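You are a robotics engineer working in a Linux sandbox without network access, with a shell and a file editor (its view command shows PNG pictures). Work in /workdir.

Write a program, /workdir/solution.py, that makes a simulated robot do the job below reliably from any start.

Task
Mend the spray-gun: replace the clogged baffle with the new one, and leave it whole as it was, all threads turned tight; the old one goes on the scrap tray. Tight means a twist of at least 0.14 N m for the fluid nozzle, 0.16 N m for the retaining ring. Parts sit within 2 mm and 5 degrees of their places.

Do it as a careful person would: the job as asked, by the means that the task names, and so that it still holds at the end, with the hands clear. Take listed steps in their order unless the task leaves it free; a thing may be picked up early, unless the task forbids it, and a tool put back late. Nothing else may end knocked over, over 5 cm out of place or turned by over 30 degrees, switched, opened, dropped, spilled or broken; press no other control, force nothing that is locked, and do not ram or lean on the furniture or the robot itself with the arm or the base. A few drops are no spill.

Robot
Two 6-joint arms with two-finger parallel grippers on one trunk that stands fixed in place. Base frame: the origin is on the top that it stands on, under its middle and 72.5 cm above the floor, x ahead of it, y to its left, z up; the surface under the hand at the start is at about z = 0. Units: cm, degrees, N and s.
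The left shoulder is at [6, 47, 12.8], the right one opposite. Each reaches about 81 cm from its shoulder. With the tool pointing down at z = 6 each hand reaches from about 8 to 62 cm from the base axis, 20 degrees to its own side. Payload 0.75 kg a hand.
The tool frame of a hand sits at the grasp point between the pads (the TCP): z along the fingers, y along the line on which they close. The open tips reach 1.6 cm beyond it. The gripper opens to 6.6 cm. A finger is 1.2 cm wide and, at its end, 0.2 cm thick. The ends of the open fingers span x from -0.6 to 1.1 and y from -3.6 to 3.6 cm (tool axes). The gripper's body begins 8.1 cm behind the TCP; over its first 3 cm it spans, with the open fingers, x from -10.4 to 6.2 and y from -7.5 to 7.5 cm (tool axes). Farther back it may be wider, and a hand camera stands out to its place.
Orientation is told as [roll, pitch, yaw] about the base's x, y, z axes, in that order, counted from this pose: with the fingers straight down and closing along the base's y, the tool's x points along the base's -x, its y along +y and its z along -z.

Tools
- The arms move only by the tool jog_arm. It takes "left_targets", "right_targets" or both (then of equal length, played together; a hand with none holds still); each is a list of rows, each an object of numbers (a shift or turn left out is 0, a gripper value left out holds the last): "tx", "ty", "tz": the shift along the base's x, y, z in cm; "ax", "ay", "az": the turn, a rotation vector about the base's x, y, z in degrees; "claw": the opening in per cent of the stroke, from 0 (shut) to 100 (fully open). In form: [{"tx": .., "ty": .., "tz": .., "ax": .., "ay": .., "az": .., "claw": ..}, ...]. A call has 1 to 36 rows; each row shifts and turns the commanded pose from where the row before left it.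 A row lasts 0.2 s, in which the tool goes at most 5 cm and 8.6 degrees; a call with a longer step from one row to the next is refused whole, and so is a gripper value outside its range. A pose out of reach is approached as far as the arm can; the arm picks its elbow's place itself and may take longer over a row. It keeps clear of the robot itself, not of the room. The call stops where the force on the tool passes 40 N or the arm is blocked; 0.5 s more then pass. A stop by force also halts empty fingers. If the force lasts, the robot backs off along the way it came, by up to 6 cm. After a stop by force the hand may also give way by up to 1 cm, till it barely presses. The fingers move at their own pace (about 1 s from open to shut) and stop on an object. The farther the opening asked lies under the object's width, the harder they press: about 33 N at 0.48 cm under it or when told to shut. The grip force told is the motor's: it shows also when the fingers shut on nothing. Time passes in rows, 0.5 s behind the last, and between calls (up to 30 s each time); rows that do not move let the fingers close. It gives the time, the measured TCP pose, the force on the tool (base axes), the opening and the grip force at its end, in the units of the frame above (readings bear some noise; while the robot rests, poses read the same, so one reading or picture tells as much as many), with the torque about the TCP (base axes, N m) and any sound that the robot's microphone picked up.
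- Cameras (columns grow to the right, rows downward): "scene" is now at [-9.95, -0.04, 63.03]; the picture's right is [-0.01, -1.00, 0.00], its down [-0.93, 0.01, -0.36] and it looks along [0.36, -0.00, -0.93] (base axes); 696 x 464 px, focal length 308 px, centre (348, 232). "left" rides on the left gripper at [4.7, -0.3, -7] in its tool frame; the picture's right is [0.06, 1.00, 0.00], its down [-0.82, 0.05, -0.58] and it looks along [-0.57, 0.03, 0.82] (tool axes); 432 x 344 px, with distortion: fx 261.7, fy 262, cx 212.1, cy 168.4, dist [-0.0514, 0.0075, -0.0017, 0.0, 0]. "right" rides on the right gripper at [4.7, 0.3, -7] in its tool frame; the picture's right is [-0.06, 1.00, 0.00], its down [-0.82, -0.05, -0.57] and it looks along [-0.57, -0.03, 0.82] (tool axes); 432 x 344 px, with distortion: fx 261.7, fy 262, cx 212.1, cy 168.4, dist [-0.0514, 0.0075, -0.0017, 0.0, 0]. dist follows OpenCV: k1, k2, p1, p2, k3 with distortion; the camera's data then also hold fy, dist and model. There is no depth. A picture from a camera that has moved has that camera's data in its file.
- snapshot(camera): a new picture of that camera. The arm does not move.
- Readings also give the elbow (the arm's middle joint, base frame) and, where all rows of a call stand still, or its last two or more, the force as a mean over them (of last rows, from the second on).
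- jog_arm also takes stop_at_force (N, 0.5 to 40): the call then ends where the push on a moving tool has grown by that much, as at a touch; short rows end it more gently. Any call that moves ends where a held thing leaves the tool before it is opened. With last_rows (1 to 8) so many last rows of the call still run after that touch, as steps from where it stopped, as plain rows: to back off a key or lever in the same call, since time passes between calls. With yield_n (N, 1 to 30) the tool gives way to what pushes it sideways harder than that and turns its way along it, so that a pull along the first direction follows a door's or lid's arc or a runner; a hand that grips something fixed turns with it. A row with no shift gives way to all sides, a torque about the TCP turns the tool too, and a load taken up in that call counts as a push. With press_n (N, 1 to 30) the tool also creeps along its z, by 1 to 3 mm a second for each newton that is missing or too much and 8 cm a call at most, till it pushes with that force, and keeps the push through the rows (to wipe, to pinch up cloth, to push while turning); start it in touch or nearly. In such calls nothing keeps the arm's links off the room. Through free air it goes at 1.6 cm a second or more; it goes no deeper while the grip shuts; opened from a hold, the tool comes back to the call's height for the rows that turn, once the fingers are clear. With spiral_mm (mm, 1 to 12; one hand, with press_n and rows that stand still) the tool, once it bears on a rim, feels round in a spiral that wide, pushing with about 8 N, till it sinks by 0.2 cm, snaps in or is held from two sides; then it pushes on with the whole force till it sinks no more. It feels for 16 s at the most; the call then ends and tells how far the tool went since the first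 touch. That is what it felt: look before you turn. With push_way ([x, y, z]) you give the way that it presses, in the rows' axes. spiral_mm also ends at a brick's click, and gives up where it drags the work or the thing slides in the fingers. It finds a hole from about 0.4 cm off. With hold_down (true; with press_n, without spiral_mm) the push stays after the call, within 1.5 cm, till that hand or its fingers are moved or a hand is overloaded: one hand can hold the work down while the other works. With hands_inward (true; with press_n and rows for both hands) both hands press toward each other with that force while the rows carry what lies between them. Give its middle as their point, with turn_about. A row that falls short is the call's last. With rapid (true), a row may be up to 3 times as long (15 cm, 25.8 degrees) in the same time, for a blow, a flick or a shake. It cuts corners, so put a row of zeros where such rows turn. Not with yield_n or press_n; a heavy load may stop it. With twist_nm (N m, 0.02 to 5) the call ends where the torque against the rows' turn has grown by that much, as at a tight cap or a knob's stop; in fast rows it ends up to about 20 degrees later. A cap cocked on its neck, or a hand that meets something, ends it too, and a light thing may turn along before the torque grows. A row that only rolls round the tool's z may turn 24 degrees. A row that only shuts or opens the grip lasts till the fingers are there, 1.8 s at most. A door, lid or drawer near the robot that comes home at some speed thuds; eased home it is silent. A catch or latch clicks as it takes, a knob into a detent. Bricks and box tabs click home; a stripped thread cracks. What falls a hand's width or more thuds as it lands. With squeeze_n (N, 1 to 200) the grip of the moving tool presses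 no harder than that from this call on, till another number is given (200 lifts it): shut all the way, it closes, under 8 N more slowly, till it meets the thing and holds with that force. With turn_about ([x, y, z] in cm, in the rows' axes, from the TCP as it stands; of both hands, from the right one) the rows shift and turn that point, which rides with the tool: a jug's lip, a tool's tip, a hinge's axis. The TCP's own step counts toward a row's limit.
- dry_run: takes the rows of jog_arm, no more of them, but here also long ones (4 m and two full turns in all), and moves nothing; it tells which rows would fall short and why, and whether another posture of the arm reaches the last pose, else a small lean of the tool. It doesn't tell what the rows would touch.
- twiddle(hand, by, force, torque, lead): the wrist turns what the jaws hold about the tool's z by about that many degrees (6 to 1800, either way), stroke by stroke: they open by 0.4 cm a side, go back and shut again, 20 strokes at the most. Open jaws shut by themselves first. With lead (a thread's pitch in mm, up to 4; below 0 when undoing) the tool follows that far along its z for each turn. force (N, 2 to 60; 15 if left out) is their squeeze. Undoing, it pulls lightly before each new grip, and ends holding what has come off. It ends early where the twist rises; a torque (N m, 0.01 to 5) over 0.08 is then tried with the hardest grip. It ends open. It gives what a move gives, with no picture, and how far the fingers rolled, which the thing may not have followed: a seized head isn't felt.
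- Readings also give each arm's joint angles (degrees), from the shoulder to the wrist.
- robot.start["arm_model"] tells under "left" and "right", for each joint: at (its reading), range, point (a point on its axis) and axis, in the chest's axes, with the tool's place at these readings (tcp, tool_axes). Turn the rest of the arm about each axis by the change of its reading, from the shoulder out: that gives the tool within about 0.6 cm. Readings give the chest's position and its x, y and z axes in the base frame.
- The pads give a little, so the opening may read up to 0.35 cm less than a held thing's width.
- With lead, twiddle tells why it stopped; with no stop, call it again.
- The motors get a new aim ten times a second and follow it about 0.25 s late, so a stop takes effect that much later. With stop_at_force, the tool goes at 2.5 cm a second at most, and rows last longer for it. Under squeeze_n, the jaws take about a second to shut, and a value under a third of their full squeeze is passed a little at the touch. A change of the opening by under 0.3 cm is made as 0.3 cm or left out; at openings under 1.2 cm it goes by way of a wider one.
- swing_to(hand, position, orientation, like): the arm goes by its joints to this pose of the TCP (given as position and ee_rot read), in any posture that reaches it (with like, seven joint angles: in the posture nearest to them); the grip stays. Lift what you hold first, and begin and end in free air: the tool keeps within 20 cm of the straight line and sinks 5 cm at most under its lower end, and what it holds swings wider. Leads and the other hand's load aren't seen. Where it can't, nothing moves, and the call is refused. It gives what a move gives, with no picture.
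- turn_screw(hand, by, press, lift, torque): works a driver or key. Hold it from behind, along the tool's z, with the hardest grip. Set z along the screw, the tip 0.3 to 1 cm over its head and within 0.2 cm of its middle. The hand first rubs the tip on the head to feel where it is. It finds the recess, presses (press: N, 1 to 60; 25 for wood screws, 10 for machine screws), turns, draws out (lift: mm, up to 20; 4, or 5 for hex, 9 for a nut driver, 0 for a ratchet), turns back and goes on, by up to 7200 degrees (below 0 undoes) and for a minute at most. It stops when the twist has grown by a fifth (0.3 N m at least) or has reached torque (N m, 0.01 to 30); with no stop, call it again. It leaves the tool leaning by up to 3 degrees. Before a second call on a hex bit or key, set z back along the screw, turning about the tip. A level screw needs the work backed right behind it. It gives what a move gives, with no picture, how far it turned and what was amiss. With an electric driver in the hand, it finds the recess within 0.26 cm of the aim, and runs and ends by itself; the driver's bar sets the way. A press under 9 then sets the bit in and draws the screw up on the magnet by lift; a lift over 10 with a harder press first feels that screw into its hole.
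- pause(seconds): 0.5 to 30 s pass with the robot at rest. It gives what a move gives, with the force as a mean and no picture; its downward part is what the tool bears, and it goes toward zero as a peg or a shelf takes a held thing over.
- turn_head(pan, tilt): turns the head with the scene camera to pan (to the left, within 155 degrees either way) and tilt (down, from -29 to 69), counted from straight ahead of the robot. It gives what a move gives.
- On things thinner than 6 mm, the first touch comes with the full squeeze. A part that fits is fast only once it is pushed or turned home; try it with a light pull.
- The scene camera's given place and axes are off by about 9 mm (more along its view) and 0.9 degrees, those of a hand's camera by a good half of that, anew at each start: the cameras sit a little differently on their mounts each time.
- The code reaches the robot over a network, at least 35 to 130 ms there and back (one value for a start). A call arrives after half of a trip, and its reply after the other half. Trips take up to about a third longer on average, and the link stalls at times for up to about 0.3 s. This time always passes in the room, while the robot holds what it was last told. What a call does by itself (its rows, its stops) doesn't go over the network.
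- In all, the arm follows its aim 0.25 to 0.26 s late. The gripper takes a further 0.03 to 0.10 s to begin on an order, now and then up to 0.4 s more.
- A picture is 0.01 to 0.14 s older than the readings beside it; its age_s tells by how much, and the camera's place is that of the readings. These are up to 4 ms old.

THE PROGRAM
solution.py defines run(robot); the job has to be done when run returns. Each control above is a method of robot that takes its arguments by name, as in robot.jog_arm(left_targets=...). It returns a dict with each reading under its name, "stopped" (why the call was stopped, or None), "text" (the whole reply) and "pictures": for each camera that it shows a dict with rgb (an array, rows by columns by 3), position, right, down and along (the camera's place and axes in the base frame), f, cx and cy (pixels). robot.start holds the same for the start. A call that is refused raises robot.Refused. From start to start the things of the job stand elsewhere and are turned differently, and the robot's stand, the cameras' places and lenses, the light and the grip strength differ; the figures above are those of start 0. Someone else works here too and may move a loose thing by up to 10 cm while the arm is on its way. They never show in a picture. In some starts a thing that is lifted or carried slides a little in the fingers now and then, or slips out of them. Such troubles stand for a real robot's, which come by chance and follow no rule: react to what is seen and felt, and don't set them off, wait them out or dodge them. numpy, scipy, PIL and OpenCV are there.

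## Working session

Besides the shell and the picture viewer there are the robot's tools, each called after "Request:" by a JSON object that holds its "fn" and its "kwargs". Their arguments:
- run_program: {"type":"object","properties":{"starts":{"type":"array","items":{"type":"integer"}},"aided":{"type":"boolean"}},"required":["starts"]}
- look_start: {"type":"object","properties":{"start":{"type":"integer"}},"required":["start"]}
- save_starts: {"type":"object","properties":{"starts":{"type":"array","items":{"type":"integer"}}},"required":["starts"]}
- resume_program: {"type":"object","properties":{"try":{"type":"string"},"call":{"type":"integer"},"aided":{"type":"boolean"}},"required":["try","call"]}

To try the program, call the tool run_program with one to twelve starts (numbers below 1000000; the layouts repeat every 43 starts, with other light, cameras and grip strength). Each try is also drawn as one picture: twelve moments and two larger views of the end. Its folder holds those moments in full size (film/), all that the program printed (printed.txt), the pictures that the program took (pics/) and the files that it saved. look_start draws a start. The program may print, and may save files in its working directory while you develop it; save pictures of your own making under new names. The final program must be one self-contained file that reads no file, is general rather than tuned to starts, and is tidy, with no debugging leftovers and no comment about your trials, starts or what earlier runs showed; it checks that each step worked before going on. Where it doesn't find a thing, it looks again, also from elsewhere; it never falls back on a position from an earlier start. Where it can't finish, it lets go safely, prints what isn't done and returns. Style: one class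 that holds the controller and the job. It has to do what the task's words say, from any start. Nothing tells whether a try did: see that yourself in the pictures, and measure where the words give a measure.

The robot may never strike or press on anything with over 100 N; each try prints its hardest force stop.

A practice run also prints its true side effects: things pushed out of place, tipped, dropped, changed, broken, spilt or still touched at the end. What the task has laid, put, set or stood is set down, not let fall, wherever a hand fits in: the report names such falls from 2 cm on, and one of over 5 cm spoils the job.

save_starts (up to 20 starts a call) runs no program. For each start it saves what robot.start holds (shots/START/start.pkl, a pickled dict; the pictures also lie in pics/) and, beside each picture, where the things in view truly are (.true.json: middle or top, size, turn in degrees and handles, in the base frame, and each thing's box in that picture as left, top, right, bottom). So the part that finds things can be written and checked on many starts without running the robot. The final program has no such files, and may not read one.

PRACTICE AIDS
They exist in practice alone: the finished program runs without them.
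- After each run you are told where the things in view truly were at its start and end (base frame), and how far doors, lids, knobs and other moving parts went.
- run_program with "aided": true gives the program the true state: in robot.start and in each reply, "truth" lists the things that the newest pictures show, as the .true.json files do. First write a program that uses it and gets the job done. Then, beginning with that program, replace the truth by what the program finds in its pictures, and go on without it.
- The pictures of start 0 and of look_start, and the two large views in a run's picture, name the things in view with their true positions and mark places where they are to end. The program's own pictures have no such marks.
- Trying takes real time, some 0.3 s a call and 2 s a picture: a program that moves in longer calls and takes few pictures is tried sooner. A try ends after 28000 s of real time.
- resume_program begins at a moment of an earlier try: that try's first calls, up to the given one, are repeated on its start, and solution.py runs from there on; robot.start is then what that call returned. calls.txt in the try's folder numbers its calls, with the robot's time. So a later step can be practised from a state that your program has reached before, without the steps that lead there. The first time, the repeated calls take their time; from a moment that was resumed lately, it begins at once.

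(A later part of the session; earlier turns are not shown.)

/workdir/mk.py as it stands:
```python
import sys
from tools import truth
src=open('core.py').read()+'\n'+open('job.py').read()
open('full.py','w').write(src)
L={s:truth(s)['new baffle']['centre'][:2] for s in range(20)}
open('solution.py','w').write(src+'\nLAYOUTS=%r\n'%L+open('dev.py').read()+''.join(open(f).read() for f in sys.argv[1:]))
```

```bash
cd /workdir; wc -l core.py job.py dev.py x1.py mk.py dtools.py; cat core.py
```

```text
  495 core.py
  573 job.py
   72 dev.py
   50 x1.py
    6 mk.py
   28 dtools.py
 1224 total
from types import SimpleNamespace as Record

import cv2
import numpy as np
from numpy.linalg import inv, norm, solve
from scipy.spatial.transform import Rotation

DOWN = np.diag([-1.0, 1.0, -1.0])
JOINTS = [0, 1, 3, 4, 5, 6]
STROKE = 6.6
TIP = 1.6
PLAY = np.array([0.12, 1.0, 0.2, 0.15, 0.25, 0.15])
SCATTER = np.array([0.06, 0.15, 0.1, 0.1, 0.1, 0.15])
SLACK = np.array([0.15, 0.15, 0.2, 0.5, 0.5, 0.5])
JITTER = np.array([0.02, 0.02, 0.02, 0.08, 0.08, 0.08])

# Pictures are balanced on the wooden top and split into lightness, redness and yellowness.
WOOD = np.float32([0.78, 0.64, 0.49])
OPPONENT = np.float32([[1 / 3, 2, 0], [1 / 3, -2, 2], [1 / 3, 0, -2]])

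# How these three change on leaving a solid across its outline.
ANY = (0, 0, 0)
LIGHT = (-1, 0, 0)
DARK = (1, 0, 0)
GREY = (0.7, 0.5, 0.5)
WHITE = (-0.6, 0.55, 0.6)
BRASS = (-0.3, -0.2, -0.93)
SHINY = (-0.7, 0, -0.7)
RED = (0, -1, 0)

# seat, entry: the height of a part's foot when it is home, and where it first meets the gun.
# grasp: the height of the TCP over that foot. colour: lightness, and redness and yellowness for each lightness.
PARTS = {
    "retaining ring": Record(width=4.75, height=3.9, seat=10.8, entry=15.0, grasp=2.5, colour=(0.48, 0.08, 0.03),
                             pitch=0.2, tight=0.16),
    "air cap": Record(width=3.06, height=3.0, seat=13.8, entry=15.3, grasp=2.45, colour=(0.65, 0.04, 0.04), pitch=0),
    "fluid nozzle": Record(width=2.16, height=2.1, seat=13.8, entry=14.7, grasp=2.0, colour=(0.7, 0.33, 0.65),
                           pitch=0.13, tight=0.14),
    "seal ring": Record(width=3.1, height=0.8, seat=13.0, entry=14.7, grasp=1.9, colour=(0.67, 0.92, 0.46), pitch=0),
    "clogged baffle": Record(width=3.4, height=1.2, seat=11.8, entry=14.7, grasp=2.0, colour=(0.48, -0.1, -0.3), pitch=0),
    "new baffle": Record(width=3.4, height=1.2, seat=11.8, entry=14.7, grasp=2.0, colour=(0.9, 0.05, 0.04), pitch=0),
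}
RING, CAP, NOZZLE, SEAL, OLD, NEW = PARTS
TABLE = np.stack(np.meshgrid(np.arange(-15, 62, 0.25), np.arange(-50, 55, 0.25), [0.0], indexing="ij"), -1)[:, :, 0]
OVERHEAD = 21.5


class SprayGunJob:
    @staticmethod
    def rigid(x=(0, 0, 0), turn=(0, 0, 0)):
        T = np.eye(4)
        T[:3, :3] = cv2.Rodrigues(np.radians(np.array(turn, float)))[0]
        T[:3, 3] = x
        return T

    def step(self, x):
        return self.rigid(x[:3], x[3:])

    @staticmethod
    def unstep(T):
        return np.r_[T[:3, 3], Rotation.from_matrix(T[:3, :3]).as_rotvec(degrees=True)]

    @staticmethod
    def frame(R, x):
        U, _, V = np.linalg.svd(R)
        T = np.eye(4)
        T[:3, :3], T[:3, 3] = U @ V, x
        return T

    @staticmethod
    def apply(T, X):
        return X @ T[:3, :3].T + T[:3, 3]

    def gap_between(self, A, B):
        """Shift and turn, in fixed axes, that lead from pose A to pose B."""
        turn = Rotation.from_matrix(B[:3, :3] @ A[:3, :3].T).as_rotvec(degrees=True)
        return np.r_[B[:3, 3] - A[:3, 3], turn]

    def moved(self, T, x):
        out = self.rigid(turn=x[3:]) @ T
        out[:3, 3] = T[:3, 3] + x[:3]
        return out

    def upright(self, x, yaw, lean=0):
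        return self.rigid(x, (0, 0, yaw)) @ self.rigid(turn=(0, -lean, 0)) @ self.frame(DOWN, (0, 0, 0))

    # shapes
    @staticmethod
    def lathe(*circles, at=(0, 0), n=40):
        a = np.arange(n) * 2 * np.pi / n
        return np.vstack([np.c_[at[0] + r * np.cos(a), at[1] + r * np.sin(a), np.full(n, z)] for r, z in circles])

    @staticmethod
    def box(xs, ys, zs):
        return np.array([(x, y, z) for x in xs for y in ys for z in zs], float)

    @staticmethod
    def rod(a, b, r, n=20, phase=0):
        a, b = np.array(a, float), np.array(b, float)
        side = np.cross(b - a, (0, 0, 1)) / norm((b - a)[:2])
        t = np.arange(n) * 2 * np.pi / n + phase
        rim = r * (np.outer(np.cos(t), side) + np.outer(np.sin(t), np.cross(side, b - a) / norm(b - a)))
        return np.vstack([a + rim, b + rim])

    def shape(self, name):
        """A part as convex solids, each with the look of its outline against the table."""
        lathe = self.lathe
        if name == RING:
            return [(lathe((2.28, 0), (2.37, 0.9), (2.37, 3.14), (2.16, 3.87)), GREY), (lathe((1.53, 3.9)), ANY)]
        if name == CAP:
            horns = [(self.box((-0.43, 0.43), (0.98 * s, 1.31 * s), (2, 3)), ANY) for s in (-1, 1)]
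            return [(lathe((1.74, 0), (1.74, 0.38)), ANY), (lathe((1.55, 0.4), (1.55, 1.95)), ANY),
                    (lathe((0.5, 2.1)), ANY)] + horns
        if name == NOZZLE:
            return [(lathe((1.09, 0), (1.09, 1.03)), BRASS), (lathe((1.12, 1.03)), SHINY),
                    (lathe((0.605, 1.29), (0.12, 2.12)), ANY), (lathe((0.12, 2.12), n=12), DARK)]
        if name == SEAL:
            return [(lathe((1.56, 0), (1.56, 0.77)), RED), (lathe((0.53, 0.73)), ANY)]
        if name == OLD:
            return [(lathe((1.7, 0), (1.7, 1.19)), GREY), (lathe((0.55, 1.15)), ANY)]
        holes = [(lathe((0.16, 1.2), at=at, n=12), DARK) for at in lathe((1.2, 0), n=8)]
        return [(lathe((1.71, 0), (1.71, 1.2)), WHITE), (lathe((1.71, 1.2)), LIGHT), (lathe((0.52, 1.2)), DARK)] + holes

    def gun(self):
        """The gun with the parts that are on it. What has been put back loosely only hides what is behind it."""
        lathe, box, rod, on = self.lathe, self.box, self.rod, self.fitted
        solids = [(box((-5.03, 5.03), (-13.56, 4.51), (0, 0.63)), GREY)]
        solids += [(lathe((0.525, 0.82), at=(x, y), n=12), LIGHT) for x in (-3.84, 3.84) for y in (3.21, -12.31)]
        solids += [(box((-3, 3), (-9.9, -4), (0.8, 7)), None), (box((-3.8, 3.8), (-7.6, -6.2), (1, 2.6)), None),
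                   (rod((0, -13.17, 3.16), (0, -15.38, 2.73), 0.77), BRASS),
                   (rod((0, -1.6, 6.5), (0, -12.8, 3.9), 1.7, 4, np.pi / 4), None),
                   (rod((-1.7, 0, 5.9), (-3, 0, 5.9), 0.76), BRASS), (lathe((1.1, 1.4), (1.65, 3.5), (1.65, 9)), None),
                   (rod((0, 3.61, 6.83), (0, 4.57, 6.24), 0.97, 6), BRASS),
                   (rod((0, 1.5, 8.44), (0, 3.5, 6.88), 0.757), LIGHT), (lathe((2.05, 9.6), (2.05, 10.7)), None)]
        if RING in on:
            solids += [(lathe((2.25, 10.8), (2.27, 13.9), (2.15, 14.75)), DARK)]
        else:
            top = 13.8 if SEAL in on else 13.0 if on else 11.8
            solids += [(lathe((2.055, 10.73), (1.89, 11.8)), LIGHT)]
            solids += [(lathe((1.71, 11.8), (1.71, 13)), ANY if OLD in on else None)] * bool(on)
            solids += [(lathe((1.56, 13), (1.56, 13.8)), RED if OLD in on else None)] * (SEAL in on)
            if NOZZLE in on:
                solids += [(lathe((1.08, 13.8), (1.08, 14.9)), ANY), (lathe((0.6, 15.1), (0.1, 15.9)), None)]
            else:
                solids += [(lathe((0.495, top), (0.495, 14.7)), (-0.3, 0.8, -0.5) if SEAL in on else BRASS)]
            solids += [(lathe((1.78, 13.8), (1.78, 14.2)), None)] * (CAP in on)
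        if CAP in on:
            solids += [(lathe((1.53, 14.6), (1.53, 15.9)), None), (lathe((1.534, 15.9)), LIGHT), (lathe((0.48, 15.97)), DARK)]
            solids += [(box((-0.43, 0.43), (0.9 * s, 1.35 * s), (15.9, 16.8)), None) for s in (-1, 1)]
        return solids

    def placed(self, T, solids):
        return [(self.apply(T, X), edge) for X, edge in solids]

    @staticmethod
    def fingers(gap, whole=True):
        tip = [(-0.05, 0, TIP), (0.93, 0, TIP), (0.93, 0.19, TIP), (1.55, 1.49, -1.4), (-1.47, 0.4, -2.4)]
        root = [(-2.9, 0.8, -6.4), (2.3, 4, -2.5), (2.3, 0.8, -5), (-2.6, 4, -5)]
        X = np.array(tip + root * whole) + (0, gap / 2, 0)
        return [X, X * (1, -1, 1)]

    # arms
    def __init__(self, robot):
        self.robot, self.now = robot, robot.start
        self.random = np.random.default_rng(0)
        self.world = np.eye(4)
        self.gun_place, self.scene_error = np.eye(4), np.eye(4)
        self.fitted, self.lying = [OLD, SEAL, NOZZLE, CAP, RING], {}
        self.tray, self.leaflet, self.undone = None, None, 0
        self.left, self.right = self.new_arm("left"), self.new_arm("right")

    def new_arm(self, name):
        model, chest = self.now["arm_model"][name], np.array(self.now["chest position"])
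        axes = np.array(model["axis"])[JOINTS]
        arm = Record(name=name, at=np.array(model["at"])[JOINTS], points=np.array(model["point"])[JOINTS] + chest,
                     axes=axes / norm(axes, axis=1)[:, None], limits=np.array(model["range"])[JOINTS],
                     tcp=self.frame(np.array(model["tool_axes"]).T, model["tcp"] + chest),
                     lag=np.r_[np.zeros(12), PLAY], side=np.ones(6), held=None, hold=np.eye(4),
                     hand=1 if name == "left" else -1,
                     lag_cov=np.diag(np.r_[0.5, 0.5, 0.5, 0.1, 0.1, 0.1, 0.1, 0.5, 0.3, 0.1, 0.2, 0.1, 0.15 * PLAY] ** 2),
                     seen_at=np.zeros(3), cal=np.zeros(18),
                     cov=np.diag(np.r_[1, 1, 1, 2.5, 2.5, 3.5, 1.5, 1.5, 0.2, 0.3, 0.3, 2, SLACK] ** 2))
        roll, pitch, yaw = 5 * np.round(np.array(self.now[name + "_ee_rot"]) / 5)
        arm.command = self.upright(self.now[name + "_position"], yaw, -pitch)
        arm.given_mount = inv(self.reading(arm)) @ self.camera_pose(self.now["pictures"][name])
        arm.mount = arm.given_mount
        return arm

    def reading(self, arm):
        turn = Rotation.from_euler("xyz", self.now[arm.name + "_ee_rot"], degrees=True).as_matrix()
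        return self.frame(turn @ DOWN, self.now[arm.name + "_position"])

    def opening(self, arm):
        return self.now[arm.name + "_finger_gap"]

    def forward(self, arm, q):
        T, axes, points = np.eye(4), [], []
        for axis, point, angle in zip(arm.axes, arm.points, q - arm.at):
            axes.append(T[:3, :3] @ axis)
            points.append(self.apply(T, point))
            turn = self.rigid(turn=axis * angle)
            turn[:3, 3] = point - turn[:3, :3] @ point
            T = T @ turn
        T, axes = T @ arm.tcp, np.array(axes)
        return T, np.r_[np.radians(np.cross(axes, T[:3, 3] - points)).T, axes.T], points

    def inverse(self, arm, T, q):
        for _ in range(40):
            now, J, _ = self.forward(arm, q)
            error = self.gap_between(now, T)
            if norm(error) < 1e-3:
                return q
            change = solve(J.T @ J + 1e-5 * np.eye(6), J.T @ error)
            q = q + change / max(1, np.abs(change).max() / 20)
        return None

    def joints(self, arm, T=None):
        q = np.array(self.now[arm.name + "_joint angles"])[JOINTS]
        return self.inverse(arm, self.reading(arm) if T is None else T, q)

    def tool(self, arm, q=None, cal=None):
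        """True pose of the tool in the gun's frame."""
        q, cal = self.joints(arm) if q is None else q, arm.cal if cal is None else cal
        return self.moved(self.step(cal[6:12]) @ self.world @ self.forward(arm, q + cal[:6])[0], cal[12:])

    def joints_for(self, arm, poses):
        """Joint angles that lead from where the arm is through these true poses, or None."""
        path = [self.joints(arm) + arm.cal[:6]]
        for T in poses:
            path.append(self.inverse(arm, inv(self.step(arm.cal[6:12]) @ self.world) @ self.moved(T, -arm.cal[12:]), path[-1]))
            if path[-1] is None:
                return None
        path = np.array(path[1:]) - arm.cal[:6]
        spare = np.minimum(path - arm.limits[:, 0], arm.limits[:, 1] - path)
        return path if spare.min() > 1 and spare[:, 2].min() > 16 else None

    def call(self, name, **arguments):
        reply = getattr(self.robot, name)(**arguments)
        if "left_position" in reply:
            self.now = reply
        return reply

    def forget_lag(self, arm):
        arm.command, arm.lag[:6] = self.reading(arm), 0
        arm.lag_cov[:6], arm.lag_cov[:, :6] = 0, 0
        arm.lag_cov[:6, :6] = np.eye(6) * 0.3 ** 2

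    def send(self, arm, poses, gap=None, **options):
        rows = []
        for T in poses:
            d = self.gap_between(arm.command, T)
            n = int(max(1, np.ceil(norm(d[:3]) / 4.9), np.ceil(norm(d[3:]) / 8.5)))
            rows += [dict(zip(("tx", "ty", "tz", "ax", "ay", "az"), (d / n).tolist())) for _ in range(n)]
            arm.command = T
        if gap is not None:
            rows[0]["claw"] = float(np.clip(100 * gap / STROKE, 0, 100))
        for i in range(0, len(rows), 36):
            reply = self.call("jog_arm", **{arm.name + "_targets": rows[i:i + 36]}, **options)
            if reply["stopped"]:
                self.forget_lag(arm)
                break
        return reply["stopped"]

    def lag_terms(self, arm, q, side):
        """How the joints' lag depends on: a shift and a turn of the command, their sag, and their friction."""
        T, J, _ = self.forward(arm, q)
        back = inv(J)
        return np.c_[back[:, :3], back[:, 3:] @ T[:3, :3], np.eye(6), np.diag(side)]

    def drive(self, arm, path, gap=None, free=True, slack=False, **options):
        """Runs through joint angles, leading each joint by its lag, which free moves teach."""
        start = turned_at = self.joints(arm)
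        idle = np.abs(np.array(path) - start).max(axis=0) < 0.03
        effort = np.where(idle, 0.5, 1) * (1, not slack, not slack, 1, 1, 1)
        before, poses = self.reading(arm), []
        for q in path:
            going = np.abs(q - turned_at) >= 0.03
            arm.side, turned_at = np.where(going, np.sign(q - turned_at), arm.side), np.where(going, q, turned_at)
            H = self.lag_terms(arm, q, arm.side * effort)
            poses.append(self.forward(arm, q + H @ arm.lag)[0])
        stopped = self.send(arm, poses, gap, **options)
        d = self.gap_between(before, self.reading(arm))
        far = min(1, norm(d[:3]) / 30 + norm(d[3:]) / 300)
        arm.lag_cov += np.diag(np.repeat([0.03 ** 2 + 0.3 ** 2 * far, 1e-4, 1e-4 + 0.2 ** 2 * far, 0], (3, 3, 6, 6)))
        if stopped and not options.keys() & {"stop_at_force", "twist_nm"}:
            raise RuntimeError("the arm was stopped: %s" % stopped)
        if free and not stopped:
            now = self.joints(arm)
            stuck = (effort < 1) | ((np.abs(now - start) < 0.06) & (arm.side * (q - now) < 0))
            noise = np.diag((0.14 + 2 * PLAY * stuck) ** 2)
            gain = arm.lag_cov @ H.T @ inv(H @ arm.lag_cov @ H.T + noise)
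            arm.lag = arm.lag + gain @ (q - now)
            arm.lag_cov -= gain @ H @ arm.lag_cov
        return stopped

    def follow(self, arm, poses, gap=None, **options):
        path = self.joints_for(arm, poses)
        if path is None:
            raise RuntimeError("a place is out of reach")
        return self.drive(arm, path, gap, **options)

    @staticmethod
    def yaw_of(T, middle=0):
        return (np.degrees(np.arctan2(-T[0, 1], T[1, 1])) - middle + 180) % 360 - 180 + middle

    def route(self, arm, goals, pace=3.0):
        """Straight lines from the tool through the goals, easing into each; the wrist turns within its range."""
        poses = [self.tool(arm)]
        for B in goals:
            A = poses[-1]
            swing = self.yaw_of(B, -65 * arm.hand) - self.yaw_of(A, -65 * arm.hand)
            d = self.gap_between(self.moved(A, np.r_[0, 0, 0, 0, 0, swing]), B)
            d[3:] = self.rigid(turn=(0, 0, -swing))[:3, :3] @ d[3:]
            n = int(max(1, np.ceil(norm(d[:3]) / pace), np.ceil(np.hypot(norm(d[3:]), swing) / 7)))
            share = np.linspace(0, 1, n + 1 + (n > 2))[1:]
            for s in 0.6 * share + 0.4 * np.sin(share * np.pi / 2):
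                poses.append(self.moved(self.moved(A, d * s), np.r_[0, 0, 0, 0, 0, swing * s]))
        return poses[1:]

    def go(self, arm, *goals, pace=3.0, gap=None, **options):
        return self.follow(arm, self.route(arm, goals, pace), gap, **options)

    def trim(self, arm, goal, across=0.04, height=0.08, tilt=0.5):
        """Settles at a pose with the joints that serve best; each one that is moved brings its own scatter."""
        scale = np.array([across, across, height, tilt, tilt, 1.2])
        for _ in range(12):
            q = self.joints(arm)
            miss = self.gap_between(self.tool(arm, q), goal) / scale
            if np.abs(miss).max() < 1:
                return True
            J = np.kron(np.eye(2), self.world[:3, :3]) @ self.forward(arm, q)[1] / scale[:, None]
            options = []
            for used in np.array(list(np.ndindex(*[2] * 6))[1:], bool):
                change = np.zeros(6)
                change[used] = np.linalg.lstsq(J[:, used], miss, rcond=None)[0]
                scatter = SCATTER * used * np.where(change * arm.side < 0, 1.3, 1)
                options.append((norm(miss - J @ change) ** 2 + 0.6 * norm(J * scatter) ** 2, change))
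            self.drive(arm, [q + min(options, key=lambda o: o[0])[1]])
        return False

    def grip(self, arm, gap, **options):
        self.send(arm, [arm.command], gap, **options)
        return self.opening(arm)

    # seeing
    def camera_pose(self, picture):
        return self.frame(np.array([picture[k] for k in ("right", "down", "along")]).T, picture["position"])

    @staticmethod
    def balanced(rgb):
        pixels = rgb[::3, ::3].reshape(-1, 3).astype(np.float32)
        warm = pixels[(pixels[:, 0] > 1.12 * pixels[:, 2]) & (pixels[:, 1] > 60)]
        image = np.sqrt(rgb * (WOOD / np.median(warm if len(warm) > 200 else pixels + 1, axis=0))) @ OPPONENT
        return np.dstack([cv2.GaussianBlur(image[..., i], (0, 0), blur) for i, blur in enumerate((0.6, 0.9, 0.9))])

    def view(self, picture):
        rgb = picture["rgb"]
        return Record(rgb=rgb, image=self.balanced(rgb),
                      focal=np.array([picture["f"], picture.get("fy", picture["f"])]),
                      centre=np.array([picture["cx"], picture["cy"]]), dist=picture.get("dist", np.zeros(5)),
                      given=self.camera_pose(picture), size=np.array(rgb.shape[1::-1]),
                      blocked=np.zeros(rgb.shape[:2], np.uint8))

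    def look(self, arm):
        view = self.view(self.call("snapshot", camera=arm.name)["pictures"][arm.name])
        view.q = self.joints(arm)
        view.pose = self.tool(arm, view.q) @ arm.mount
        self.block(view, [self.apply(inv(arm.mount), X) for X in self.fingers(self.opening(arm))])
        return view

    @staticmethod
    def project(view, X):
        p = X[..., :2] / np.maximum(X[..., 2:], 0.3)
        x, y = p[..., 0], p[..., 1]
        k1, k2, p1, p2, k3 = view.dist
        r = np.minimum(x * x + y * y, 2)
        gain = 1 + r * (k1 + r * (k2 + r * k3))
        bent = np.stack([x * gain + 2 * p1 * x * y + p2 * (r + 2 * x * x),
                         y * gain + 2 * p2 * x * y + p1 * (r + 2 * y * y)], -1)
        return bent * view.focal + view.centre

    def cover(self, view, mask, X, margin=4):
        """Paints a convex solid, given in the camera's frame, and tells the corners of its outline."""
        uv = np.clip(self.project(view, X), -3000, 3000).astype(np.float32)
        rim = cv2.convexHull(uv, returnPoints=False).ravel()
        polygon = np.round(uv[rim]).astype(np.int32)
        cv2.fillConvexPoly(mask, polygon, 1)
        cv2.polylines(mask, [polygon], True, 1, margin)
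        return np.r_[rim, rim[0]], uv

    def block(self, view, solids, margin=5):
        for X in solids:
            self.cover(view, view.blocked, X, margin)

    def outline(self, view, solids, pose, spacing=4.0, blocked=True):
        """Visible points on the rims of convex solids, which are listed from back to front."""
        covered = view.blocked * np.uint8(blocked)
        found = [np.zeros((0, 9))]
        for X, edge in solids[::-1]:
            hidden = covered.copy()
            rim, uv = self.cover(view, covered, self.apply(pose, X))
            along = np.r_[0, np.cumsum(norm(np.diff(uv[rim], axis=0), axis=1) + 1e-6)]
            if along[-1] < 10:
                covered = hidden
            elif edge is not None:
                n = max(8, int(along[-1] / spacing))
                s = (np.arange(n) + 0.5) * along[-1] / n
                k = np.searchsorted(along, s) - 1
                A, B = X[rim[k]], X[rim[k + 1]]
                P = A + (B - A) * ((s - along[k]) / (along[k + 1] - along[k]))[:, None]
                at = np.round(self.project(view, self.apply(pose, P))).astype(int)
                keep = np.all((at > 3) & (at < view.size - 4), axis=1)
                keep[keep] = hidden[at[keep, 1], at[keep, 0]] == 0
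                found.append(np.c_[P, (B - A) / norm(B - A, axis=1)[:, None], np.tile(edge, (n, 1))][keep])
        return np.vstack(found)

    def normals(self, view, marks, pose):
        X = self.apply(pose, marks[:, :3])
        uv = self.project(view, X)
        tangent = self.project(view, X + 0.01 * marks[:, 3:6] @ pose[:3, :3].T) - uv
        tangent /= norm(tangent, axis=1)[:, None] + 1e-12
        return X, uv, tangent, tangent[:, ::-1] * (1, -1)

    def edges(self, view, marks, pose, reach):
        """For each outline point: its normal in the picture, the way to the best edge, and that edge's strength."""
        X, uv, tangent, normal = self.normals(view, marks, pose)
        s = np.arange(-reach - 1, reach + 1.01, 0.5)
        rays = uv[:, None] + s[:, None] * normal[:, None]
        profile = sum(cv2.remap(view.image, (rays + o * tangent[:, None]).astype(np.float32), None, cv2.INTER_LINEAR,
                                borderMode=cv2.BORDER_REPLICATE) for o in (-1, 0, 1)) / 3
        slope, colour = profile[:, 2:] - profile[:, :-2], marks[:, None, 6:].astype(np.float32)
        e = np.where(colour.any(axis=2), (slope * colour).sum(axis=2), norm(slope, axis=2))
        before, here, after, s = e[:, :-2], e[:, 1:-1], e[:, 2:], s[2:-2]
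        merit = (here > before) * (here >= after) * np.minimum(here, 0.08 + 0.3 * here) * np.exp(-(s / reach) ** 2)
        best = np.arange(len(X)), merit.argmax(axis=1)
        a, b, c = before[best], here[best], after[best]
        strength = b * (merit[best] > 0)
        offset = s[best[1]] + np.clip(0.25 * (a - c) / np.minimum(a - 2 * b + c, -1e-9), -0.25, 0.25)
        return X, normal, offset, strength

    def align(self, view, marks, pose, x, prior, reaches):
        for reach in reaches:
            T = pose @ self.step(x)
            X, normal, offset, strength = self.edges(view, marks, T, reach)
            g = np.c_[normal, -(normal * X[:, :2]).sum(axis=1) / X[:, 2]] * (view.focal[0] / X[:, 2:]) @ pose[:3, :3]
            J = np.c_[g, np.radians(np.cross((X - T[:3, 3]) @ pose[:3, :3], g))]
            trust, change = np.clip(strength / 0.04 - 0.2, 0, 1), np.zeros(6)
            for _ in range(4):
                w = trust / (1 + ((offset - J @ change) / max(0.5, reach / 4)) ** 2)
                information = J.T @ (w[:, None] * J)
                change = solve(information + prior, J.T @ (w * offset) - prior @ x)
            x = x + change
        hits = trust * np.exp(-(offset - J @ change) ** 2)
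        return x, hits.sum() / max(len(hits), 20), information

    def guesses(self, view, solids, pose, cov, count):
        """Draws many corrections of a pose and keeps those that lay most of the outline on edges."""
        marks = self.outline(view, solids, pose, 7, blocked=False)
        if len(marks) < 8:
            return []
        _, uv, _, normal = self.normals(view, marks, pose)
        flow = np.array([self.normals(view, marks, pose @ self.step(0.01 * e))[1] - uv for e in np.eye(6)]) / 0.01
        draws = 1.3 * self.random.normal(size=(250, 200, 6)) @ np.linalg.cholesky(cov).T
        slopes = np.array([cv2.Sobel(view.image, -1, *way, scale=1 / 8) for way in ((1, 0), (0, 1))])
        slopes[:, view.blocked > 0] = 0
        total = np.zeros(draws.shape[:2])
        for i, colour in enumerate(marks[:, 6:].astype(np.float32)):
            at = (uv[i] + draws @ flow[:, i]).astype(np.float32)
            low = np.clip(at.min(axis=(0, 1)) - 3, 0, view.size - 8).astype(int)
            high = np.clip(at.max(axis=(0, 1)) + 4, low + 8, view.size).astype(int)
            slope = np.tensordot(normal[i].astype(np.float32), slopes[:, low[1]:high[1], low[0]:high[0]], 1)
            strength = slope @ colour if colour.any() else norm(slope, axis=2)
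            strength = cv2.dilate(np.clip(strength / 0.05 - 0.25, 0, 1), np.ones((4, 4)))
            total += cv2.remap(strength, at - np.float32(low), None, cv2.INTER_LINEAR)
        best = draws.reshape(-1, 6)[np.argsort(-total.ravel())[:400]]
        shifts, kept = np.tensordot(best, flow, 1), []
        while len(best) and len(kept) < count:
            kept.append(best[0])
            apart = norm(shifts - shifts[0], axis=2).mean(axis=1) > 2.5
            best, shifts = best[apart], shifts[apart]
        return kept

    def fit(self, view, solids, pose, cov, count=5):
        """Refines a pose in the camera's frame; gives the correction, the share of edges met and the information."""
        prior, results = inv(cov), [(np.zeros(6), 0, np.zeros((6, 6)))]
        for x in [np.zeros(6)] + self.guesses(view, solids, pose, cov, count):
            for spacing, reaches in ((6, (3, 3) if x.any() else (6, 4)), (3, (3, 2, 2, 2))):
                marks = self.outline(view, solids, pose @ self.step(x), spacing)
                if len(marks) < 8:
                    break
                x, score, information = self.align(view, marks, pose, x, prior, reaches)
            else:
                results.append((x, score, information))
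        return max(results, key=lambda r: r[1] - 0.003 * r[0] @ prior @ r[0])
```

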